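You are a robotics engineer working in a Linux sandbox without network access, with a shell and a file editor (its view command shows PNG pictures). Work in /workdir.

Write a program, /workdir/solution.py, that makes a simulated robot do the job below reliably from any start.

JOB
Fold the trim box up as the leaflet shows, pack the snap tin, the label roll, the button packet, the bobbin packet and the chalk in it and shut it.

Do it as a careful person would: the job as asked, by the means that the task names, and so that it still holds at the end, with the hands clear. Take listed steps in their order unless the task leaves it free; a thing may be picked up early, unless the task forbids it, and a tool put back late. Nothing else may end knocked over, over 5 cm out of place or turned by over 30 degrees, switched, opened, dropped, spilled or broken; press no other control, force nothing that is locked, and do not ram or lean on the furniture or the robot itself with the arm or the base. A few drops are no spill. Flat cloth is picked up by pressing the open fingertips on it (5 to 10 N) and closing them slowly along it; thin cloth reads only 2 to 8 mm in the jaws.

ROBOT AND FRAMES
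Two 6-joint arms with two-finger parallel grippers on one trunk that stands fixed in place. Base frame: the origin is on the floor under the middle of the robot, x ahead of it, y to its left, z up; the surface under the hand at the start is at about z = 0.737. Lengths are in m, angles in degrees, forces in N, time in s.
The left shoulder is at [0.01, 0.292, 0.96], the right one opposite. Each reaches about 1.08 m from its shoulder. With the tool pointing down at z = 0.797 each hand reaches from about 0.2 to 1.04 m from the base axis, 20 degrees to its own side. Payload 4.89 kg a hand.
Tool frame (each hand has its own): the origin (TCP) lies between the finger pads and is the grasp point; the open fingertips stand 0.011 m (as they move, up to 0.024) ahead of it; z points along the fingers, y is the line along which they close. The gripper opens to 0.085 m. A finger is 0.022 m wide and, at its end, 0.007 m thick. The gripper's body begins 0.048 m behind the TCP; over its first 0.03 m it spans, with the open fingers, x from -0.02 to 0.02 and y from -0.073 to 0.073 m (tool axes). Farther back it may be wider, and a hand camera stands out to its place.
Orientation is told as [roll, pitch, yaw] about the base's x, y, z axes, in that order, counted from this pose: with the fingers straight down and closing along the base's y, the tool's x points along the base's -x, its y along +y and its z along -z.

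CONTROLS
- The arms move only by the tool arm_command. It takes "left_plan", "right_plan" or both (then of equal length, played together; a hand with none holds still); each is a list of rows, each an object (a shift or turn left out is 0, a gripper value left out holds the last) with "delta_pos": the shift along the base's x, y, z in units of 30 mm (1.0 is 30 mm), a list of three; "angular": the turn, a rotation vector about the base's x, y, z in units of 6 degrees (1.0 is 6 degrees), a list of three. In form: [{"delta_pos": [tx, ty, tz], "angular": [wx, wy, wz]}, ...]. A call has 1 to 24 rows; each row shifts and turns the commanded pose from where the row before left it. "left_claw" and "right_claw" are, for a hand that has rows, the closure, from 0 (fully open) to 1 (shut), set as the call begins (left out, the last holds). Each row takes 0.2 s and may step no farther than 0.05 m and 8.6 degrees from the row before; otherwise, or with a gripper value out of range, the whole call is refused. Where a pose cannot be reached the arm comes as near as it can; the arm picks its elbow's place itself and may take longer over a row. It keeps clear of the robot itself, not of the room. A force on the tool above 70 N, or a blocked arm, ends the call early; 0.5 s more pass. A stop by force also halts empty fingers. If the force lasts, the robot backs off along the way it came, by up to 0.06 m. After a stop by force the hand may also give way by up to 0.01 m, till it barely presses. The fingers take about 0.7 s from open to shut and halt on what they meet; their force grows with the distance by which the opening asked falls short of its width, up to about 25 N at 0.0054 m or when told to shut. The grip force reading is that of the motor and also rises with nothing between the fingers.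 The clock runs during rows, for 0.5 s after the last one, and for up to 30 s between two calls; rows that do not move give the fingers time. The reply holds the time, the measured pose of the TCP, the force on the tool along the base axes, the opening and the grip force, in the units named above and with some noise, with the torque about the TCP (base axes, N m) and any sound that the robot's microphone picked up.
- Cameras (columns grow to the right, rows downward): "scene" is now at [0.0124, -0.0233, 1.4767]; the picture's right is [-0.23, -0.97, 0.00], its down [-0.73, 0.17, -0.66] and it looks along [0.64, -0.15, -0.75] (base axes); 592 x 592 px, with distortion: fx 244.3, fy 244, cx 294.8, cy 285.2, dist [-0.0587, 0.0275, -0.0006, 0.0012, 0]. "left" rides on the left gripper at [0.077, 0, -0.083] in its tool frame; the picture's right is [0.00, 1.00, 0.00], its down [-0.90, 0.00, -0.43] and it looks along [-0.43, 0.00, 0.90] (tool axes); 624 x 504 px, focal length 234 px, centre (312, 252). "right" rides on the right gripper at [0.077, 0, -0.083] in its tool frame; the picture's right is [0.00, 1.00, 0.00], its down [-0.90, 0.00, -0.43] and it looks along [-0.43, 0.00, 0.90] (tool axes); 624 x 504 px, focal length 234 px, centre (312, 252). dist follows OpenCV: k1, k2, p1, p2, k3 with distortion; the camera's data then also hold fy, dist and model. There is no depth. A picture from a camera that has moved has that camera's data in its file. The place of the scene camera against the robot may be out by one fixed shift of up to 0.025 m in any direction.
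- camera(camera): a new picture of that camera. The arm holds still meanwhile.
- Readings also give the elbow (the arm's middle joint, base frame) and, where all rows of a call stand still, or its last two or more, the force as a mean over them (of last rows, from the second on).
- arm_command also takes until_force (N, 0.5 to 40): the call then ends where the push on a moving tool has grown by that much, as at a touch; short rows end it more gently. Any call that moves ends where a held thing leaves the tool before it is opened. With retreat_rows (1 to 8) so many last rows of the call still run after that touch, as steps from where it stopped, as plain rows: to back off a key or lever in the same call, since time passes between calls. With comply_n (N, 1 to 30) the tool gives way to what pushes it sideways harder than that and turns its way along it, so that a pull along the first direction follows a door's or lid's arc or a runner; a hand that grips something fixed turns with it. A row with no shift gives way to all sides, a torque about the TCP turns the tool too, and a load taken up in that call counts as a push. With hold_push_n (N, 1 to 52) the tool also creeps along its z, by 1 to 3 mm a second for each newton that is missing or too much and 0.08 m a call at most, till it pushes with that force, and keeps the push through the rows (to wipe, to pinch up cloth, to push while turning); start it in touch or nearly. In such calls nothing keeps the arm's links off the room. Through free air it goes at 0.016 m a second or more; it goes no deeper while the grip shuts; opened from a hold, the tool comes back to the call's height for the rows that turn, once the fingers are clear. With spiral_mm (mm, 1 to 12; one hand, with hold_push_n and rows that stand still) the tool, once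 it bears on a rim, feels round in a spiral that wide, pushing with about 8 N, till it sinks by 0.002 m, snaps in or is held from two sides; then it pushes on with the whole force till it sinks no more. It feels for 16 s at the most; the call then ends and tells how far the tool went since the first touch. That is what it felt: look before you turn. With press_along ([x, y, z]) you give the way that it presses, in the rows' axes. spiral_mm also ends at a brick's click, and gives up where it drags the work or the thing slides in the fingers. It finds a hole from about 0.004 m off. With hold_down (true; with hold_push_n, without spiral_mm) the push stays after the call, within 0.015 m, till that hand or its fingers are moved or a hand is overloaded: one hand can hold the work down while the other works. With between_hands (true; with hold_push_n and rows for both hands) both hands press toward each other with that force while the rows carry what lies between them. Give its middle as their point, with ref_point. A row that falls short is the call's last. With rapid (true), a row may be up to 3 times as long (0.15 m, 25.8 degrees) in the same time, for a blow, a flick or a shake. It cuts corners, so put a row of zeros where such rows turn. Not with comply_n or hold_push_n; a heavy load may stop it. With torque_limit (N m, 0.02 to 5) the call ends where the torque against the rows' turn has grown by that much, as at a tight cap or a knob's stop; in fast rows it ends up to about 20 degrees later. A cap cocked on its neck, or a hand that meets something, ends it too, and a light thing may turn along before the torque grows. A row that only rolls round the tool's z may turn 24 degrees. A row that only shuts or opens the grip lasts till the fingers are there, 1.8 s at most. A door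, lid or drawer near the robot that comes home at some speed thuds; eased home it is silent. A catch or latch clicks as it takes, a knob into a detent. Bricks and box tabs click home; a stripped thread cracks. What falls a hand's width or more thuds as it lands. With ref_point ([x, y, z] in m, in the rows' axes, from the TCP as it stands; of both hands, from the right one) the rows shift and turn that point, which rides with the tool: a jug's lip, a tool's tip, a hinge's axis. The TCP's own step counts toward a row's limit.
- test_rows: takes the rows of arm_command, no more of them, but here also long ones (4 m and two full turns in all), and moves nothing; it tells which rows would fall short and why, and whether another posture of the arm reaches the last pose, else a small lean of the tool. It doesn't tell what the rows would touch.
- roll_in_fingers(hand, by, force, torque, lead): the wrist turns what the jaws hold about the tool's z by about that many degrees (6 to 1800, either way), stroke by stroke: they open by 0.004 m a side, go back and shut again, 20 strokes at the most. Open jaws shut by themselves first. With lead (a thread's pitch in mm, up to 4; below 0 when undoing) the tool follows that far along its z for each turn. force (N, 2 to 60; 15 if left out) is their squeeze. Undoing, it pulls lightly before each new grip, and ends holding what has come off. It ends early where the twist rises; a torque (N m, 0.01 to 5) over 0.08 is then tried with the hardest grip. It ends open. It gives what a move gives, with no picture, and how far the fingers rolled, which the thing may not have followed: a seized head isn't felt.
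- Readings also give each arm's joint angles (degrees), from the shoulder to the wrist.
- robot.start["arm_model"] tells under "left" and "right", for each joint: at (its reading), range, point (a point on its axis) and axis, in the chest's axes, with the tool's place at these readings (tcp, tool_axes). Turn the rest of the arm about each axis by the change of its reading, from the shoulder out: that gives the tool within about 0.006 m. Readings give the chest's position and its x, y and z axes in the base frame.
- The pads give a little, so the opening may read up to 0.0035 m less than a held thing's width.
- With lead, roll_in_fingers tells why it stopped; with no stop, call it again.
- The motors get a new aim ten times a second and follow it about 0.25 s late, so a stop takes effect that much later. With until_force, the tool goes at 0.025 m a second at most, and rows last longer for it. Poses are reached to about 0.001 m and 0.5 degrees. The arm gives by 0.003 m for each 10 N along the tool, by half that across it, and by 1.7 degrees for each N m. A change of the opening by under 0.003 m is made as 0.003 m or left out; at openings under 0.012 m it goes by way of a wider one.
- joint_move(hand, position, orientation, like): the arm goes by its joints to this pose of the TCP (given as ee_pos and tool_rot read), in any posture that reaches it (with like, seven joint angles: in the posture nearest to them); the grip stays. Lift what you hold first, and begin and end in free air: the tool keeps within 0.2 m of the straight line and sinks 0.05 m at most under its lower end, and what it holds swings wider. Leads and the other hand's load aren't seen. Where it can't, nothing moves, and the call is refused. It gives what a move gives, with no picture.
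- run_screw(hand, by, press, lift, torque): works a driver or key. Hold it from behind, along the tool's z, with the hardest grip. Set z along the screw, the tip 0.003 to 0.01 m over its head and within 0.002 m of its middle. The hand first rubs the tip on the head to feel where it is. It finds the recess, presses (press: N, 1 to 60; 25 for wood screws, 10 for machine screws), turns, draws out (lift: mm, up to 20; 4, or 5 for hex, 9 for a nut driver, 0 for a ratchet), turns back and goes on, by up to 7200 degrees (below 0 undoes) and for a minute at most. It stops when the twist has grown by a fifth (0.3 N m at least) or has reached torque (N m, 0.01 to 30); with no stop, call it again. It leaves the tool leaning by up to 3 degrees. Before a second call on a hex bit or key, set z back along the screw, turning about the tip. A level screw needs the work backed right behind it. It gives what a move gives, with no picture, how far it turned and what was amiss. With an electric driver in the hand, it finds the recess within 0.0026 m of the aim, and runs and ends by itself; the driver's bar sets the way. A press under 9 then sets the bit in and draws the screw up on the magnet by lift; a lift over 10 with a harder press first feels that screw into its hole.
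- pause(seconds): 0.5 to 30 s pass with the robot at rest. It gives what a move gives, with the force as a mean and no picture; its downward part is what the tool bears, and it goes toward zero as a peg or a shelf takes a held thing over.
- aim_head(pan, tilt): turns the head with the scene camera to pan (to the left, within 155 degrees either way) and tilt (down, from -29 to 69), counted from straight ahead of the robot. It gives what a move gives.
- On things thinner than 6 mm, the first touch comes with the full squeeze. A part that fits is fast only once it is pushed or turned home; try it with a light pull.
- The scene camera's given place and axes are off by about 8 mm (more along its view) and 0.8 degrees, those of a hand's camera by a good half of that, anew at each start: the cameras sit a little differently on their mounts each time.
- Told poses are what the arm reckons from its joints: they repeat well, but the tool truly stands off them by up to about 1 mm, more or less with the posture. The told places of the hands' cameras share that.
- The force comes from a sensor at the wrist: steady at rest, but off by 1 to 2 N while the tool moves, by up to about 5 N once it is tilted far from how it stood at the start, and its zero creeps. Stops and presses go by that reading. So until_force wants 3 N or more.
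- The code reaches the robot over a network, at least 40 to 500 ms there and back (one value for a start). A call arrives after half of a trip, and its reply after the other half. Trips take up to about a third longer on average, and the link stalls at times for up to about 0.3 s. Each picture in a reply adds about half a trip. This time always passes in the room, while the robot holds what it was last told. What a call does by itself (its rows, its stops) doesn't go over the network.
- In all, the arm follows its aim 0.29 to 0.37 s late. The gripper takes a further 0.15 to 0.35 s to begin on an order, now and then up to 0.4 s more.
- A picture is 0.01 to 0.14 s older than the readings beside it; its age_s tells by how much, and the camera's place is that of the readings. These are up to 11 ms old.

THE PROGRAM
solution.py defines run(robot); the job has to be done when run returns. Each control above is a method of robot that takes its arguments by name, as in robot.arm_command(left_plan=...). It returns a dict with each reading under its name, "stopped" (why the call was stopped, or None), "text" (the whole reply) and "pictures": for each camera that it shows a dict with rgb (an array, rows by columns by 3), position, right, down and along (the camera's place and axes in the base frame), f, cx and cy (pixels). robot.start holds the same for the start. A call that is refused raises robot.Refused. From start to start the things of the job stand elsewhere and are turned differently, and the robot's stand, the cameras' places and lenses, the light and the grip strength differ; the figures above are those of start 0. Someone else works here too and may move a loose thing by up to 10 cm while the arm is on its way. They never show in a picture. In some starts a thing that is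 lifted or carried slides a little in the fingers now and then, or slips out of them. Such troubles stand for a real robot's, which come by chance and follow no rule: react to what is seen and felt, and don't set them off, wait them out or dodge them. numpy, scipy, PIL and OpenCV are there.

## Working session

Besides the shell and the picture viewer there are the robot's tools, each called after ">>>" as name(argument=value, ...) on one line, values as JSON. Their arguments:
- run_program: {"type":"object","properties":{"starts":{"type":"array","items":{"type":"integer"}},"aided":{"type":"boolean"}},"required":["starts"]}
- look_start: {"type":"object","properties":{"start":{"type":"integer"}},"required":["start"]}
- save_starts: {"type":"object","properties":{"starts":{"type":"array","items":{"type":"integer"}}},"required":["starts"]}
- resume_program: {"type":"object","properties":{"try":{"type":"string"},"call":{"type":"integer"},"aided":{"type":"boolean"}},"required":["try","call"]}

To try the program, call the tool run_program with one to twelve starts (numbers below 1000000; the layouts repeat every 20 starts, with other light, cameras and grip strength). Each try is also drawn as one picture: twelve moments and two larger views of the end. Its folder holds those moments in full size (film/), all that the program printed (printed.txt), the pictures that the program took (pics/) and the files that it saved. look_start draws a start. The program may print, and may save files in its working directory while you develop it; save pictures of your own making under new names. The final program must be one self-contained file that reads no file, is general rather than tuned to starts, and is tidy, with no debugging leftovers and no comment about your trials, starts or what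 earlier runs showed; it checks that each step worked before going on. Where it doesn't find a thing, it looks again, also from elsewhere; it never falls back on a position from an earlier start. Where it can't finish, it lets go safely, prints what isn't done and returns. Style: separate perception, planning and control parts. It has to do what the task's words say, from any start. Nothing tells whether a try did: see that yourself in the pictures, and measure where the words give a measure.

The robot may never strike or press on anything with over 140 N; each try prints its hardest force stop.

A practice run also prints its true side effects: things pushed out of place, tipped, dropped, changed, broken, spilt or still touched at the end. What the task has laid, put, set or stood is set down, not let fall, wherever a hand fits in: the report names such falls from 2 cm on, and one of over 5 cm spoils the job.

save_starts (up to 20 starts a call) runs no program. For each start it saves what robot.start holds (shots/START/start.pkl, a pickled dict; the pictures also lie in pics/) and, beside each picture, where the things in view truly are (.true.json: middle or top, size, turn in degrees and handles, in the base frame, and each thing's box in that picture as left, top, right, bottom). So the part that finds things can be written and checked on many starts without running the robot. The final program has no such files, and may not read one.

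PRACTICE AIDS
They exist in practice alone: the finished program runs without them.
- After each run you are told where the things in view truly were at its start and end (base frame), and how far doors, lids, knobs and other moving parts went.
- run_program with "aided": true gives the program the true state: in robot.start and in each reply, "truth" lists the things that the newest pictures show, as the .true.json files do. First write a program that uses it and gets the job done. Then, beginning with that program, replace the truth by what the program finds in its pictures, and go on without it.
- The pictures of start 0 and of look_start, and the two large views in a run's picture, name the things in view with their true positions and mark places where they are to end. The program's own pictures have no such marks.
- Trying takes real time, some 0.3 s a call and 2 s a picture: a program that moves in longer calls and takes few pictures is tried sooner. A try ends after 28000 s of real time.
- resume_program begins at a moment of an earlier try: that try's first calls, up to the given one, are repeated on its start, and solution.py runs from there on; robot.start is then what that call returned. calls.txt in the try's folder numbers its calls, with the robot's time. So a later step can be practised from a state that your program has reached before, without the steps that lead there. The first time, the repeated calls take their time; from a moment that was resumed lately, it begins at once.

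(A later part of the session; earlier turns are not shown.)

```bash
cd /workdir && cat src/6_job.py
```

```text
# ======================================================================================== the job

BASE = Frame((0, 0, 0))
POSE_DOUBT = {"x": 10, "y": 10, "yaw": 3}
HAND_MOUNT_DOUBT = (6, 6, 6, 0.6, 0.6, 0.6)
SCENE_MOUNT_DOUBT = (18, 18, 18, 0.9, 0.9, 0.9)

Step = namedtuple("Step", "name do creases")


def pair(part):
    return [f"near {part}", f"far {part}"]


class Workplace:
    """What the robot knows of the table, the box and the things, and the ways of looking again."""

    def __init__(self, rig):
        self.rig = rig
        self.mounts = {name: np.zeros(6) for name in ("scene", "left", "right")}
        self.box = Box.flat(700, 0, 740, 0)
        self.things, self.table = {}, None

    @property
    def hands(self):
        """The hand at the box's front and the hand at its lid."""
        return self.rig.hands[::-self.box.frame.side]

    def view(self, camera):
        return View(self.rig.robot.camera(camera=camera)["pictures"][camera], self.mounts[camera])

    def believe(self, box):
        self.box, self.rig.frame = box, box.frame
        log_box(box)  #DEV

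    def inside(self, thing):
        return rectangle_gap(self.box.frame.from_base(thing.place), 0, (76, 68)) < 0 and self.box["inner"] > 45

    def obstacles(self, without=None):
        surfaces = [thing.surface() for kind, thing in self.things.items() if kind != without]
        return np.vstack([self.table.clutter, box_points(self.box), *surfaces])

    def park(self, *hands):
        """Take hands up and out of the scene camera's view of the table."""
        self.rig.frame = BASE
        ways = {}
        for hand in hands:
            spot = vec(420, 450 * np.sign(hand.arm.points[0, 1]), self.box["z"] + 330)
            if norm(hand.aim - spot) > 30:
                clear = box_points(self.box)[:, 2].max(initial=self.box["z"] + 50) + 40
                ways[hand] = [vec(*hand.aim[:2], max(hand.aim[2], clear)), (spot, tool())]
        if ways:
            self.rig.move(ways)
            self.rig.settle(*ways)

    def hover(self, *poses):
        """Bring both hands to (x, y, z, spin) over the box and take their pictures."""
        self.rig.frame = self.box.frame
        self.rig.move({hand: unwound([(vec(*hand.aim[:2], max(hand.aim[2], pose[2] - 50)), hand.axes),
                                      (vec(*pose[:3]), tool(pose[3]))])
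                       for hand, pose in zip(self.hands, poses)}, dict.fromkeys(self.hands, 0))
        self.rig.settle(*self.hands)
        return [self.view(hand.name) for hand in self.hands]

    def survey(self):
        """Find the blank, feel the table's height, calibrate the cameras and find the things."""
        self.park(*self.hands)
        for pan in (0, 0, 20, -20):
            self.rig.take(self.rig.robot.aim_head(pan=pan, tilt=48))
            self.mounts["scene"][:] = 0
            scene = self.view("scene")
            before = search_box(scene, self.box, range(-180, 180, 5))
            log('scene clash', clash(scene, before))  #DEV
            if clash(scene, before) > 0.3:
                continue
            self.believe(before)
            calibrated = self.calibrate_hands()
            self.park(*self.hands)
            scene = self.view("scene")
            after = search_box(scene, before, [0])
            if calibrated and norm(after.frame.origin - before.frame.origin) < 12:
                break
        else:
            raise Unfinished("the flat box was not found")
        scene.mount[:3] = scene.told_axes @ (self.box.frame.origin - after.frame.origin)
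        fit_box([scene], self.box, {}, [(scene.mount, SCENE_MOUNT_DOUBT)], reaches=(5, 3, 3))
        self.find_things(KINDS, scene)
        self.table = Table(scene, self.box, self.things.values())

    def calibrate_hands(self):
        """Fit the hand cameras' mounts to views of the flat blank from several sides."""
        mounts = [(self.mounts[hand.name], HAND_MOUNT_DOUBT) for hand in self.hands]
        loose = {"x": 30, "y": 30, "yaw": 5}
        views = self.hover((-60, -120, 200, FROM_FRONT), (-60, 140, 170, FROM_FRONT))
        fit = fit_box(views, search_box(views[0], self.box, range(-30, 31, 3)), loose, reaches=(25, 12, 8))
        if fit.matched < 30:
            return False
        self.believe(fit.box)
        views += self.hover((-100, -60, 170, 0), (-100, 230, 170, 0))
        views += self.hover((-30, 20, 130, FROM_LID), (-40, 270, 200, FROM_LID))
        views += self.hover((0, -110, 80, FROM_FRONT), (0, 260, 80, FROM_LID))
        touches = []
        for hand in self.hands:
            start = hand.aim
            hand.go(vec(*start[:2], 28))
            if not hand.go(vec(*start[:2], -22), step=4, until_force=4):
                touches.append(hand.tip[2] - CARD + 0.4)
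            hand.go(start)
        if len(touches) < 2 or np.ptp(touches) > 2.5:
            return False
        fit = fit_box(views, Box(self.box, z=self.box["z"] + np.mean(touches)), loose, mounts, (25, 12, 5, 3))
        log('calibrated', touches, fit.matched, fit.clash)  #DEV
        self.believe(fit.box)
        return fit.matched > 500

    def find_things(self, kinds, scene=None):
        """Find things on the table, in the scene picture and else with the hands' cameras."""
        if scene is None:
            self.park(*self.hands)
            scene = self.view("scene")
        missing = self.note_things(scene, kinds)
        for hand in self.hands:
            for x, y in ((600, 420), (820, 420), (620, 100)):
                if missing:
                    self.rig.frame = BASE
                    hand.go((vec(x, y * np.sign(hand.arm.points[0, 1]), self.box["z"] + 310), tool()))
                    self.rig.settle(hand)
                    missing = self.note_things(self.view(hand.name), missing)
            self.park(hand)
        if missing:
            raise Unfinished(f"the {missing[0].name} was not found")

    def note_things(self, view, kinds, tracking=False):
        """Note where the view shows these things; returns those that it does not show."""
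        found = {kind: find_thing(view, kind, self.things[kind].place[2], self.things[kind].place) if tracking
                 else find_thing(view, kind, self.box["z"]) for kind in kinds}
        self.things.update({kind: thing for kind, thing in found.items() if thing})
        log_things(found, tracking)  #DEV
        return [kind for kind in kinds if not found[kind]]

    def inspect(self, changed=(), **expected):
        """Look at the whole box with both hands: where it lies and how the changed creases stand."""
        self.rig.frame = self.box.frame
        self.box.update(expected)
        for hand in self.hands:
            hand.rise(80)
        raised = self.box["back"] > 15 or "back" in changed
        poses = (0, -75, 130, FROM_FRONT), (0, 290, 270, FROM_LID) if raised else (0, 215, 130, FROM_LID)
        for _ in range(3):
            views = self.hover(*poses)
            fit = self.refit(views, changed)
            if fit.matched > 40 and fit.clash < 0.25:
                self.believe(fit.box)
                return views
            self.park(*self.hands)
            scene = self.view("scene")
            rough = search_box(scene, self.box, range(-45, 46, 3))
            self.believe(fit_box([scene], rough, POSE_DOUBT, reaches=(4, 3)).box)
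        raise Unfinished("the box was lost from view")

    def refit(self, views, changed=()):
        doubts = dict(POSE_DOUBT, **{name: 4 for name in CREASES if abs(self.box[name]) > 5})
        box = self.box
        if changed:
            box = search_angles(views, fit_box(views, box, doubts, reaches=(14, 6)).box, changed)
        fit = fit_box(views, box, dict(doubts, **dict.fromkeys(changed, 10)))
        log('  fit', fit.matched, '%.2f' % fit.clash)  #DEV
        return fit

    def glance(self, hand, *way):
        """Correct the box's place from one hand's picture; False if that does not show it there."""
        if way:
            hand.go(*way)
        self.rig.settle(hand)
        view = self.view(hand.name)
        fit = self.refit([view])
        if fit.matched < 20 or fit.clash > 0.3:
            raise Interrupted("the box is not where it was")
        self.believe(fit.box)
        return view

    def measure_ears(self, hand, end, names):
        """Read a pair of ears' angles off their top edges, from other places if these are unclear."""
        start = hand.aim, hand.axes
        for x, z in ((0, 120), (-25, 85), (25, 85)):
            view = self.glance(hand, (vec(x, 95 * end, z), tool(-90 * end)))
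            angles = {name: ear_angle(view, self.box, name) for name in names}
            log('  ears', angles, [true_angle(self.box, name) for name in names])  #DEV
            self.box.update({name: angle for name, angle in angles.items() if angle is not None})
            if None not in angles.values():
                break
        hand.go(start)


class Carrier:
    """Moves things: out of the way of the folding, and into the box."""

    def __init__(self, place):
        self.place, self.rig = place, place.rig

    def travel(self, hand, goal, load=None, opening=None):
        place, self.rig.frame = self.place, BASE
        way = choose_route(hand.arm, (hand.aim, hand.axes), goal, place.obstacles(load), place.box.frame,
                           place.table, load)
        if load: log('  route', *[place.box.frame.from_base(tip).round() for tip, _ in way])  #DEV
        hand.go(*way, opening=opening, step=25 if load else 40)

    def look_at(self, kind, grasp):
        """Hover over a thing and see it from close by. Returns the grasp corrected to it."""
        place, hand, before = self.place, grasp.hand, self.place.things[kind]
        place.park(*[other for other in self.rig.hands if other is not hand])
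        self.travel(hand, grasp.hover(), opening=min(grasp.width + 20, OPEN))
        if norm(hand.aim - grasp.hover()[0]) > 5:
            hand.go(grasp.hover())
        self.rig.settle(hand)
        if place.note_things(place.view(hand.name), [kind], tracking=True):
            raise Interrupted(f"the {kind.name} is not where it was")
        thing = place.things[kind]
        shift, spin = thing.place - before.place, wrap(thing.yaw - before.yaw, 180)
        grasp = grasp._replace(tip=grasp.tip + shift, axes=turn(spin * Z) @ grasp.axes)
        return grasp if norm(shift) < 15 and abs(spin) < 20 and grasp.slack() > 0 else None

    def pick(self, kind, grasp):
        hand, along = grasp.hand, grasp.axes[:, 2]
        hand.go((grasp.tip - 60 * along, grasp.axes), grasp.tip - 28 * along, step=25)
        if not hand.go(grasp.tip, step=5, until_force=8) and norm(hand.tip - grasp.tip) > 5:
            raise Interrupted(f"the fingers met something beside the {kind.name}")
        hand.grip(grasp.width - 7)
        say('gripped w%.1f' % hand.width, hand, only='')  #DEV
        if abs(hand.width - grasp.width + 1) > 4:
            hand.grip(min(grasp.width + 20, OPEN))
            raise Interrupted(f"the {kind.name} is not in the fingers")

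    def lower(self, kind, target):
        """Carry the held thing to the target and lower it till it touches down."""
        hand = target.hand
        self.travel(hand, (target.tip, target.axes), load=kind)
        if hand.aim[2] > target.tip[2] + 70:
            hand.go(target.tip + 60 * Z, step=25)
        if not hand.holding:
            raise Interrupted(f"the {kind.name} slipped out of the fingers")
        hand.go(target.tip - 4 * Z, step=5, until_force=4)
        log('  set down', hand.tip - target.tip, hand.push, hand.width)  #DEV
        if hand.tip[2] > target.tip[2] + 12:
            raise Interrupted(f"the {kind.name} met something on its way down")

    def carry(self, kind, grasp, target):
        """Pick a thing up with one grasp and set it down with the other, or else take it back."""
        hand, thing = grasp.hand, self.place.things[kind]
        self.pick(kind, grasp)
        try:
            self.lower(kind, target)
        except Interrupted:
            if hand.holding:
                self.lower(kind, grasp)
            raise
        hand.grip(grasp.width + 6)
        self.place.things[kind] = Thing(kind, thing.place + target.tip - grasp.tip,
                                        thing.yaw + spin_of(target.axes) - spin_of(grasp.axes))
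        hand.go(target.tip - 20 * target.axes[:, 2], target.hover(), step=30)
        self.rig.settle(hand)
        view = self.place.view(hand.name)
        if self.place.note_things(view, [kind], tracking=True):
            raise Interrupted(f"the {kind.name} is not where it was set down")
        return view

    def attempt(self, kind, grasp, choose_target):
        """One try at moving a thing. After a mishap the hand lets go and the thing is found again."""
        try:
            seen = self.look_at(kind, grasp)
            target = seen and choose_target(seen)
            return target and self.carry(kind, seen, target)
        except Interrupted as mishap:
            print(f"Trying again: {mishap}.")
            log('MISHAP', mishap)  #DEV
            grasp.hand.let_go(self.place.box["z"] + 1)
            grasp.hand.rise(self.place.box["z"] + 130)
            self.rig.settle(grasp.hand)
            if self.place.note_things(self.place.view(grasp.hand.name), [kind]):
                self.place.find_things([kind])
            return None

    def any_grasp(self, kind):
        grasps = grasps_of(self.place.things[kind], self.rig.hands, (0, 12, -12, 24, -24, 36, -36))
        return choose_grasp(grasps, self.place.obstacles(kind))

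    def set_aside(self, kind, goal):
        place, (grasp, _) = self.place, self.any_grasp(kind)
        if grasp is None:
            raise Unfinished(f"the {kind.name} is out of reach")
        log('set aside', kind.name, grasp.hand.name, grasp.axes[:, 2], self.any_grasp(kind)[1])  #DEV
        others = [thing for thing in place.things.values() if thing.kind != kind]
        self.attempt(kind, grasp, lambda seen: choose_spot(seen, others, place.box, goal, place.table))

    def clear_way(self, goal, margin=0):
        """Move away whatever lies in the box's way or too near it. True if anything had to move."""
        for count in range(12):
            near = [kind for kind, thing in self.place.things.items()
                    if free_of_work(thing.place, self.place.box, goal) < margin and not self.place.inside(thing)]
            if not near:
                return count > 0
            self.set_aside(max(near, key=lambda kind: self.any_grasp(kind)[1]), goal)
        raise Unfinished("the things could not be cleared from around the box")

    def pack(self, kind):
        place = self.place
        for _ in range(7):
            if place.inside(place.things[kind]):
                return
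            grasps = [grasp for grasp in grasps_of(place.things[kind], self.rig.hands, [0])
                      if grasp.width == kind.width]
            grasp, room = choose_grasp(grasps, place.obstacles(kind))
            if room < 3:
                self.set_aside(kind, place.box)
                continue
            log('pack', kind.name, grasp.hand.name, room)  #DEV
            packed = list(filter(place.inside, place.things.values()))
            view = self.attempt(kind, grasp, lambda seen: choose_slot(kind, seen, place.box, packed))
            fit = view and place.refit([view])
            if fit and fit.matched > 20 and fit.clash < 0.3:
                place.believe(fit.box)
            elif fit:
                place.inspect()
        raise Unfinished(f"the {kind.name} could not be packed")


class Job:
    """The steps of the leaflet, each one checked and, where needed, tried again."""

    def __init__(self, robot):
        self.rig = Rig(robot)
        self.place = Workplace(self.rig)
        self.carrier = Carrier(self.place)

    def steps(self):
        return [Step("find the box and the things", self.survey, []),
                Step("fold up the sides", self.fold_sides, pair("side")),
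                Step("fold in the front ears", self.fold_front_ears, []),
                Step("roll the front wall over and lock it", self.roll_front, ["front", "top", "inner"]),
                Step("fold in the back ears", self.fold_back_ears, []),
                Step("fold up the lid's wings", self.fold_wings, pair("wing")),
                Step("fold up the lid's flap", self.fold_flap, ["flap"]),
                Step("raise the back wall", self.raise_back, ["back"]),
                Step("pack the things", self.pack, []),
                Step("shut the lid", self.shut, ["back", "lid"])]

    def perform(self, step):
        for _ in range(5):
            log('=====', step.name, 't=%.0f' % DEV['t'])  #DEV
            try:
                if step.do():
                    return
            except Interrupted as mishap:
                print(f"Trying again to {step.name}: {mishap}.")
                log('MISHAP', mishap)  #DEV
                self.let_go()
                if self.place.table:
                    self.place.inspect(step.creases)
                    self.place.find_things([kind for kind in KINDS if not self.place.inside(self.place.things[kind])])
                    self.place.inspect()
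        raise Unfinished("the step did not work in several tries")

    def let_go(self):
        self.rig.frame = self.place.box.frame
        for hand in self.rig.hands:
            hand.let_go(CARD)
        for hand in self.rig.hands:
            hand.rise(130)

    def survey(self):
        self.place.survey()
        self.settle_box(always=True)
        return True

    def settle_box(self, always=False):
        """See that the box lies where both hands can work all round it, with nothing near."""
        place = self.place
        arms = [hand.arm for hand in place.hands]
        if always or not workable(place.box, arms, place.table):
            goal = choose_work_pose(place.box, place.things.values(), arms, place.table)
            log('goal', goal['x'], goal['y'], goal['yaw'], work_room(goal, arms, place.table))  #DEV
            for _ in range(8):
                if self.carrier.clear_way(goal) or always:
                    place.inspect()
                always = False
                if not self.drag(goal):
                    break
        if self.carrier.clear_way(place.box, margin=-10):
            place.inspect()

    def drag(self, goal):
        """Slide the box toward the goal under both hands' fingertips. False if it is there."""
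        place, force = self.place, 20
        ends = vec(0, -165 if place.box["top"] < 10 else -45, CARD), vec(0, 275, CARD)
        spin = (goal["yaw"] - place.box["yaw"]) * goal.frame.side
        shifts = [place.box.frame.from_base(goal.frame.to_base(end)) - end for end in ends]
        log('drag', *shifts)  #DEV
        if max(map(norm, shifts)) < 9:
            return False
        self.rig.move({hand: [end + 90 * Z, end + 25 * Z] for hand, end in zip(place.hands, ends)})
        self.rig.move({hand: [end, end + hand.give(-force * Z)] for hand, end in zip(place.hands, ends)}, step=7)
        self.rig.move({hand: [(hand.aim + 1.05 * shift + hand.give(0.4 * force * shift / max(norm(shift), 5)),
                               turn(spin * Z) @ hand.axes)] for hand, shift in zip(place.hands, shifts)}, step=6)
        place.inspect(x=goal["x"], y=goal["y"], yaw=goal["yaw"])
        return True

    def hold_base(self):
        """Hold the base down with the rear hand, and look at the box with the front hand."""
        front, rear = self.place.hands
        self.settle_box()
        hold_down(rear, vec(0, 45, CARD), tool(FROM_LID, -30), 45)
        self.place.glance(front)

    def hold_lid(self):
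        """Hold the lid down with the front hand, and look at the box with the rear hand."""
        front, rear = self.place.hands
        self.settle_box()
        rear.go(vec(0, 290, 110))
        hold_down(front, vec(0, 170, CARD), tool(FROM_FRONT, 30), 45)
        self.place.glance(rear)

    def short_of(self, names, angle):
        return [name for name in names if self.place.box[name] < angle]

    def fold_sides(self):
        place, front = self.place, self.place.hands[0]
        for name in self.short_of(pair("side"), 86):
            self.hold_base()
            crease = Crease.of(name, -30, WALL)
            if place.box[name] < 60:
                reach_behind(front, crease, FROM_FRONT)
                fold_over(front, crease, place.box[name], 153, moment=420, dwell=10)
            else:
                press_crease(front, crease, FROM_FRONT, 157, 18)
            place.inspect([name], **{name: 89}, **{name.replace("side", ear): -25 for ear in ("front ear", "back ear")})
        return not self.short_of(pair("side"), 86)

    def fold_ears(self, hand, end, names, top):
        place = self.place
        place.measure_ears(hand, end, names)
        for name in self.short_of(names, 68):
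            sweep_ear(hand, (-1, 1)[names.index(name)], end, place.box[name], top)
            place.box[name] = 80
        place.inspect(names)
        place.measure_ears(hand, end, names)
        return not self.short_of(names, 68)

    def fold_front_ears(self):
        self.hold_base()
        return self.fold_ears(self.place.hands[0], -1, pair("front ear"), 150)

    def roll_front(self):
        place, (front, rear) = self.place, self.place.hands
        self.hold_base()
        if place.box["front"] < 80:
            roll_wall(front, from_flat=place.box["front"] + place.box["top"] + place.box["inner"] < 100)
        push_wall_home(front, rear)
        place.box.update(front=90, top=90, inner=90, **dict.fromkeys(pair("front ear"), 90))
        place.glance(front, vec(0, -60, 110))
        height = press_on(front, vec(0, -79, RIM), (15, 30))
        place.inspect(["front"])
        return (self.rig.clicks >= 2 or height < RIM) and place.box["front"] > 80

    def fold_back_ears(self):
        front, rear = self.place.hands
        self.settle_box()
        hold_down(front, vec(0, -35, CARD), tool(FROM_FRONT, 15), 25)
        return self.fold_ears(rear, 1, pair("back ear"), 155)

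    def fold_wings(self):
        place, rear = self.place, self.place.hands[1]
        for name in self.short_of(pair("wing"), 88):
            self.hold_lid()
            crease = Crease.of(name, 245, WING)
            if place.box[name] < 45:
                reach_behind(rear, crease, FROM_LID)
                fold_over(rear, crease, place.box[name], 120)
            press_crease(rear, crease, FROM_LID, 157, 8)
            place.inspect([name], **{name: 93})
        return not self.short_of(pair("wing"), 88)

    def fold_flap(self):
        place, rear = self.place, self.place.hands[1]
        if place.box["flap"] < 45:
            self.hold_lid()
            crease = Crease.of("flap", 0, FLAP)
            reach_behind(rear, crease, 0)
            fold_over(rear, crease, place.box["flap"], 115, lean=16.5)
            place.inspect(["flap"], flap=56)
        return place.box["flap"] >= 45

    def raise_back(self):
        place, (front, rear) = self.place, self.place.hands
        hold_down(front, vec(0, 0, CARD), tool(FROM_FRONT, 30), 30)
        place.glance(rear)
        if place.box["back"] < 18:
            lift_lid(rear, place.box)
            place.inspect(["back"], back=28)
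            if place.box["back"] < 18:
                return False
            hold_down(front, vec(0, 0, CARD), tool(FROM_FRONT, 30), 30)
        reach_under_lid(rear, place.box["back"] + place.box["lid"])
        swing = [behind_lid(rear, back, lid, 125, lean)
                 for back, lid, lean in ((32, 0, 50), (50, 3, 45), (70, 6, 40), (90, 9, 35))]
        rear.go(*swing, step=15)
        say('raised', rear, only='')  #DEV
        self.rig.wait(3)
        rear.go(*swing[::-1], vec(0, 320, swing[0][0][2]), (vec(0, 330, 230), tool(FROM_LID, -20)), step=25)
        place.inspect(["back"], back=45)
        return place.box["back"] > 30

    def pack(self):
        for kind in KINDS:
            self.carrier.pack(kind)
        self.place.park(*self.place.hands)
        self.place.inspect()
        front = self.place.hands[0]
        view = self.place.glance(front, vec(0, 20, 130))
        missing = self.place.note_things(view, KINDS, tracking=True)
        if missing:
            self.place.find_things(missing)
        return all(map(self.place.inside, self.place.things.values()))

    def shut(self):
        place, (front, rear) = self.place, self.place.hands
        if place.box["back"] + place.box["lid"] < 168:
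            hold_down(front, vec(0, -75.5, RIM), tool(FROM_FRONT, 40), 20)
            shut_lid(front, rear, place.box["back"], place.box["lid"])
        else:
            press_on(front, vec(0, -60, RIM), (8, 15))
        place.inspect(["back", "lid"], back=89, lid=92, flap=87, **dict.fromkeys(pair("back ear"), 90))
        if place.box["back"] + place.box["lid"] > 168:
            place.glance(rear, vec(0, 250, 85))
        return place.box["back"] + place.box["lid"] > 177


def run(robot):
    robot = Spy(robot)  #DEV
    job = Job(robot)
    steps = job.steps()
    steps = dev_steps(job, steps)  #DEV
    try:
        while steps:
            job.perform(steps[0])
            steps.pop(0)
            dev_save(job, steps)  #DEV
        print("The box is folded, packed and shut.")
    except (Unfinished, Interrupted, robot.Refused) as reason:
        print(f"Stopped: {reason}. Not done: {'; '.join(step.name for step in steps)}.")
        log('GAVE UP', reason)  #DEV
    job.let_go()
    dev_end(job)  #DEV
```

```bash
cd /workdir && cat src/5_skills.py
```

```text
# ========================================================================================= skills

class Crease(namedtuple("Crease", "point inward length")):
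    """A crease lying on the table, the way that its panel folds, and the panel's length."""

    @classmethod
    def of(cls, name, along, length):
        panel = PANELS[name]
        return cls(panel.crease + along * abs(np.cross(panel.outward, Z)), -panel.outward, length)

    def at(self, out, z):
        return self.point - out * self.inward + z * Z

    def face(self, angle, radius):
        """A point on the panel's outer face."""
        return self.at(radius * cosd(angle) + CARD / 2 * sind(angle),
                       radius * sind(angle) + CARD / 2 * (1 - cosd(angle)))

    def radial(self, angle):
        return cosd(angle) * self.inward - sind(angle) * Z

    def onward(self, angle):
        return sind(angle) * self.inward + cosd(angle) * Z


def pad_offset(axes, inward):
    """From the middle between the open fingertips to the pad of the outer one."""
    return -OPEN / 2 * axes[:, 1] * np.sign(axes[:, 1] @ inward)


def hold_down(hand, point, axes, force):
    """Press the shut fingers on a point of the card."""
    tip = point + FINGER * abs(axes[2, 0]) * Z
    hand.go(*unwound([(hand.aim, hand.axes), (vec(*tip[:2], 90), axes)])[1:], tip + 25 * Z, opening=0)
    hand.go(tip, tip + hand.give(-force * Z), step=7)
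    say('hold', hand, only='')  #DEV
    if hand.push[2] > -force / 3 or abs(hand.tip[2] - tip[2]) > 8:
        raise Interrupted("the card is not under the holding hand")


def reach_behind(hand, crease, spin):
    """Lower the open gripper with one pad just outside a panel's edge."""
    axes = turn(3.5 * np.cross(crease.inward, Z)) @ tool(spin)
    foot = crease.at(crease.length + 5, 0) - pad_offset(axes, crease.inward)
    hand.go((foot + 75 * Z, axes), foot + 30 * Z, foot + 18 * Z, foot + 6 * Z, opening=OPEN)


def prise_up(hand, crease, top, grips=(14, 14), moment=260.0):
    """Lift a panel that lies flat by pushing the pad against its cut edge and following the arc.

    `grips` is that push at the start and at the top. Let go, the panel stays about 10 degrees up.
    """
    length, pad, zero = crease.length, pad_offset(hand.axes, crease.inward), hand.push

    def at(out, z):
        return crease.at(out, z) - pad

    def on_edge(angle, radial, onward=None):
        onward = min(angle / 18, 1) * moment / length if onward is None else onward
        return (at(edge - length * (1 - cosd(angle)), floor + length * sind(angle))
                + hand.give(radial * crease.radial(angle) + onward * crease.onward(angle)))

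    hand.go(at(length + 5, 0), at(length + 5, 0) + hand.give(-5 * Z), step=6)
    floor = (hand.tip + pad)[2]
    if floor > 2.2:
        raise Interrupted("the finger is not on the table")
    edge = length
    for _ in range(4):
        hand.go(at(edge + 4, floor), on_edge(0, 0, -2), *[on_edge(0, grips[0], -2)] * 2, step=5)
        edge = (crease.point - hand.tip - pad) @ crease.inward
        log('  edge %.1f floor %.1f' % (edge - length, floor), hand.push - zero)  #DEV
        if (hand.push - zero) @ crease.inward < 2.5:
            break
        radial, angle = grips[0], 0.0
        for height in (0, 1.5, 4, *np.linspace(8, length * sind(top), max(5, int(length / 9)))):
            if norm(hand.push - zero) < 2.5:
                break
            lack = np.interp(angle, (0, top), grips) - (hand.push - zero) @ crease.radial(angle)
            radial += np.clip(0.8 * lack, -3, 5)
            before, angle = angle, np.degrees(np.arcsin(height / length))
            hand.go(*[on_edge(part, radial, None if height else -2) for part in ((before + angle) / 2, angle)])
            if length > 50: say('  lift %.0f rad %.0f on %.0f' % (angle, (hand.push - zero) @ crease.radial(angle), (hand.push - zero) @ crease.onward(angle)), only='fw wt iw')  #DEV
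        held = norm(hand.push - zero) > 3.5
        if not held: log('  POPPED at %.0f' % angle)  #DEV
        hand.go(at(edge + 4, max((hand.tip + pad)[2] - 5, floor + 2)), at(edge + 4, floor + 2))
        if held:
            return
    raise Interrupted("the card's edge slips off the pad")


def fold_over(hand, crease, start, top, moment=220.0, dwell=0, lean=0):
    """Push a panel up from its angle `start` with the pad behind it, and bend it on to `top`."""
    if start < 13:
        prise_up(hand, crease, 33 if crease.length > 45 else 36)
        start = 10
    length, radius = crease.length, crease.length - 9
    pad, zero = pad_offset(hand.axes, crease.inward), hand.push

    def under_edge(angle, radial, load):
        return (crease.at(length * cosd(angle), max(length * sind(angle) - 7, 1)) - pad
                + hand.give(radial * crease.radial(angle) + load / length * crease.onward(angle)))

    hand.go(*[under_edge(start, 7, 0) + 3 * crease.inward] * 2, step=3)
    crease = crease._replace(point=crease.at((crease.point - hand.tip - pad) @ crease.inward - length * cosd(start), 0))
    say('retouch %s' % crease.point, hand, only='')  #DEV
    hand.go(under_edge(start + 1, 8, 100), *[under_edge(angle, np.interp(angle, (20, 50), (8, 0)), 260)
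                                             for angle in start + np.arange(10, 41, 10)])
    say('stage2', hand, only='')  #DEV
    if norm(hand.push - zero) < 2:
        raise Interrupted("the panel slipped off the pad")
    if lean:
        axes = turn(lean * np.cross(crease.inward, Z)) @ hand.axes
        touch, pad = hand.aim + pad, pad_offset(axes, crease.inward)
        hand.go((touch - pad, axes))

    def on_face(angle, load=0.0):
        return crease.face(angle, radius) - pad + hand.give(load / radius * crease.onward(angle))

    hand.go(crease.at(0.3 * length, radius) - pad, *[on_face(angle, 220) for angle in range(90, top, 15)],
            on_face(top, moment), step=12)
    say('over', hand, only='')  #DEV
    if dwell:
        hand.rig.wait(dwell)
    hand.go(*map(on_face, range(top - 20, 89, -20)), on_face(90) - 3 * crease.inward,
            crease.at(length / 2, radius) - pad, crease.at(length / 2, 75) - pad, step=20)


def press_crease(hand, crease, spin, top, force):
    """Bend a standing panel far over with the shut fingers, and give the crease time to set."""
    radius = crease.length - 9

    def on_face(angle, share=0.0):
        return (crease.face(angle, radius) - np.interp(angle, (90, 130), (13, 7)) * crease.inward
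                + hand.give(share * force * crease.onward(angle)))

    hand.go((crease.at(crease.length, 75), tool(spin)), crease.at(crease.length, radius - 2), opening=0, step=15)
    hand.go(on_face(90), on_face(110), on_face(130, 0.5), on_face(145, 0.75), on_face(top, 1), step=10)
    say('crease', hand, only='')  #DEV
    hand.rig.wait(10)
    hand.go(on_face(130), on_face(100), on_face(80), on_face(80) + 45 * Z, step=15)


def sweep_ear(hand, side, end, start, top):
    """Swing an ear inward about its upright crease with the shut fingers."""
    def behind(angle, z=13.0, radius=38.0):
        off = CARD / 2 + FINGER * abs(cosd(angle)) + 6 * abs(sind(angle))
        return vec(side * (93 - radius * sind(angle) + off * cosd(angle)),
                   end * (EAR_ROOT + radius * cosd(angle) + off * sind(angle)), z)

    hand.go((behind(start - 15, 75), tool(0, -30 * end)), *[behind(start - 15, z) for z in (45, 28, 13)], opening=0)
    hand.go(*map(behind, np.linspace(start + 3, top, 10)), *[behind(top)] * 3)
    say('ear', hand, only='')  #DEV
    hand.go(*map(behind, np.linspace(top, 55, 5)[1:]), behind(55, 75))


def roll_wall(hand, from_flat):
    """Raise the inner wall and the front wall, and bend the inner wall down over the ears."""
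    def behind(wall, inner, radius, lap, force):
        y = HALF_LENGTH + WALL * cosd(wall) + radius * cosd(inner) + CARD / 2 * sind(inner) + FINGER
        z = WALL * sind(wall) + radius * sind(inner) + CARD / 2 * (1 - cosd(inner)) - lap
        return vec(0, -y, max(z, 1.2)) + hand.give(vec(0, *force))

    if from_flat:
        # On this wide arc the front wall rises a little too, so the outer of the two top creases gives first.
        arc = Crease(-(HALF_LENGTH + WALL + WALL_TOP + INNER_WALL - 70) * Y, Y, 70)
        reach_behind(hand, arc, 0)
        prise_up(hand, arc, 46, grips=(14, 7), moment=200)
        hand.go(hand.aim + 40 * Z, vec(0, -205, 60), (vec(0, -205, 35), tool(FROM_FRONT)), opening=0)
        hand.go(vec(0, -205, 2), step=12)
        say('A0', hand, only='fw wt iw')  #DEV
        hand.go(behind(1, 10, 51.5, 7, (4, 0)), behind(4, 22, 51.5, 7, (6, 0)), behind(7, 35, 51.5, 7, (8, -1)),
                behind(9, 50, 51, 7, (8, -3)), step=6)
        say('A1', hand, only='fw wt iw')  #DEV
        if hand.push[1] < 2:
            raise Interrupted("the inner wall slipped off the finger")
        hand.go(behind(8, 70, 50, 7, (6, -3)), behind(4, 90, 43, 0, (6, -3)), step=8)
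    else:
        hand.go((vec(0, -145, 110), tool(FROM_FRONT)), vec(0, -145, 50), opening=0)
    hand.go(*[behind(wall, inner, 42, 0, (3 * sind(inner), 3 * cosd(inner)))
              for wall, inner in ((35, 105), (60, 125), (75, 145), (80, 160), (82, 170), (82, 180))], step=8)
    say('B', hand, only='fw wt iw')  #DEV
    y = hand.aim[1]
    for ahead, z in ((2, 46), (4, 42), (5, 36), (4, 28)):
        hand.go(vec(0, y + ahead, z), step=5)
        say('down', hand, only='fw wt iw')  #DEV
        if hand.push[2] < -42:
            raise Interrupted("the inner wall does not bend down")


def push_wall_home(hand, holder):
    """Push the inner wall's foot against the ears, with the holding hand pushing back."""
    def before(angle, z, force, lift=2.0):
        return (vec(0, -80.5 + 38 * sind(angle) + CARD / 2 * cosd(angle) + FINGER, z)
                + hand.give(vec(0, -force, lift)))

    hand.go(vec(0, -52, 24), (vec(0, -49, 12), tool(FROM_FRONT, -7)), before(24, 12, 4, 0), step=5)
    rest = holder.aim
    for angle, z, force in ((23, 12.5, 12), (21, 13.5, 20), (17, 15, 22), (12, 16, 22), (6, 17, 20),
                            (2, 17, 18), (0, 16, 18), (0, 13, 25)):
        hand.rig.move({hand: [before(angle, z, force)], holder: [rest + holder.give(0.7 * force * Y)]}, step=3)
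        say('in', hand, holder, only='fw wt iw')  #DEV
    hand.rig.move({hand: [vec(0, -50, 14)], holder: [rest]}, step=8)
    hand.go((vec(0, -50, 70), tool(FROM_FRONT)))


def press_on(hand, point, forces):
    """Press straight down on a point with each of the forces in turn; returns the height reached."""
    hand.go(point + 20 * Z)
    hand.go(point, step=7)
    for force in forces:
        hand.go(point + hand.give(-force * Z), step=3)
        say('press', hand, only='fw wt iw')  #DEV
    height = hand.tip[2]
    hand.rise(point[2] + 30)
    return height


def upward(angle):
    """The direction of a panel of the lid's chain that has swung up by this angle."""
    return vec(0, cosd(angle), sind(angle))


def on_lid(back, lid, radius):
    return vec(0, HALF_LENGTH, CARD / 2) + WALL * upward(back) + radius * upward(back + lid)


def on_flap(back, lid, flap, radius):
    return on_lid(back, lid, LID) + radius * upward(back + lid + flap)


def behind_lid(hand, back, lid, radius, lean, force=0.0):
    """The pose in which a corner of the shut fingers pushes on the lid's outer face."""
    outward = upward(back + lid - 90)
    tip = on_lid(back, lid, radius) + CARD / 2 * outward + FINGER * upward(-lean)
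    return tip - hand.give(force * outward), tool(FROM_LID, -lean)


def lift_lid(hand, box):
    """Pinch the flap and lift the lid by it, so that the back wall's crease sets part way."""
    def pinch(back, lid, flap, radius=18.0):
        return on_flap(back, lid, flap, radius), tool(0, back + lid + flap - 90)

    start = box["back"], box["lid"], box["flap"] + 8
    hand.go(pinch(*start, 65), opening=34)
    hand.go(pinch(*start), step=15)
    hand.grip(0)
    say('pinch w%.1f' % hand.width, hand, only='')  #DEV
    hand.go(*[pinch(back, min(back, 10), 58) for back in (10, 20, 30, 42, 54, 64) if back > start[0]], step=12)
    say('lifted w%.1f' % hand.width, hand, only='')  #DEV
    hand.rig.wait(4)
    hand.go(pinch(54, 7, 56), pinch(42, 3, 56), pinch(30, 0, 56), step=15)
    hand.grip(30)
    hand.go(pinch(30, 0, 56, 75))


def reach_under_lid(hand, slope):
    """Bring the shut fingers from behind to the outer face of the lid, which rests at this slope."""
    tip, axes = behind_lid(hand, max(slope - 9, 17), 0, 125, 50)
    behind = vec(0, on_lid(slope, 0, LID)[1] + 45, tip[2])
    hand.go((vec(0, behind[1] + 10, hand.aim[2]), tool(FROM_LID, -20)), (behind + 40 * Z, axes), behind, opening=0)
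    hand.go((tip, axes), step=20)


def shut_lid(front, rear, back, lid):
    """Swing the lid over, tuck its flap in behind the front wall and press it down."""
    def on_tuck(gape, flap, radius):
        face = on_flap(90, 90 - gape, flap, radius) + CARD / 2 * upward(90 - gape + flap)
        return face - FINGER * upward(20), tool(FROM_FRONT, 20)

    def at_hinge(angle, lean, force):
        return behind_lid(rear, 90.5, angle, 32, lean, force)

    if back + lid < 70:
        reach_under_lid(rear, back + lid)
        rear.go(behind_lid(rear, 60, 0, 125, 45), behind_lid(rear, 78, 2, 125, 40), step=15)
    else:
        rear.go((vec(0, 260, 200), tool(FROM_LID, -40)), vec(0, 190, 75))
    rear.go(behind_lid(rear, 80, min(lid, 55) + 2, 32, 40), step=15)
    for angle, lean in ((10, 35), (34, 22), (55, 12)):
        rear.go(at_hinge(max(angle, min(lid, 55)), lean, 8), step=5)
        say('push', front, rear, only='')  #DEV
    front.go(front.aim + 16 * Z, front.aim + 18 * Z, front.aim + vec(0, -70, 25), step=20)
    rear.go(at_hinge(66, 10, 6), step=4)
    say('push', rear, only='')  #DEV
    front.go(vec(0, -145, 130), (vec(0, -100, 135), tool(FROM_FRONT, 20)), on_tuck(26, 45, 30), step=15)
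    front.go(on_tuck(24, 65, 28), on_tuck(24, 85, 24), on_tuck(24, 108, 20), step=3)
    say('tuck', front, rear, only='')  #DEV
    for gape in (19, 14, 10):
        front.rig.move({front: [on_tuck(gape, 106, 20)], rear: [at_hinge(90 - gape, 10, 12)]}, step=4)
        say('down', front, rear, only='')  #DEV
    front.go(front.aim - 25 * Y, step=6)
    rear.go(at_hinge(86, 10, 12), step=3)
    say('shut', rear, only='bw l lf')  #DEV
    front.go(vec(0, -115, 90), (vec(0, -60, 90), tool(FROM_FRONT)), vec(0, -60, 68), step=20)
    front.go(vec(0, -60, RIM - 2), step=4)
    say('shut', front, rear, only='bw l lf')  #DEV
    front.rig.wait(10)
```

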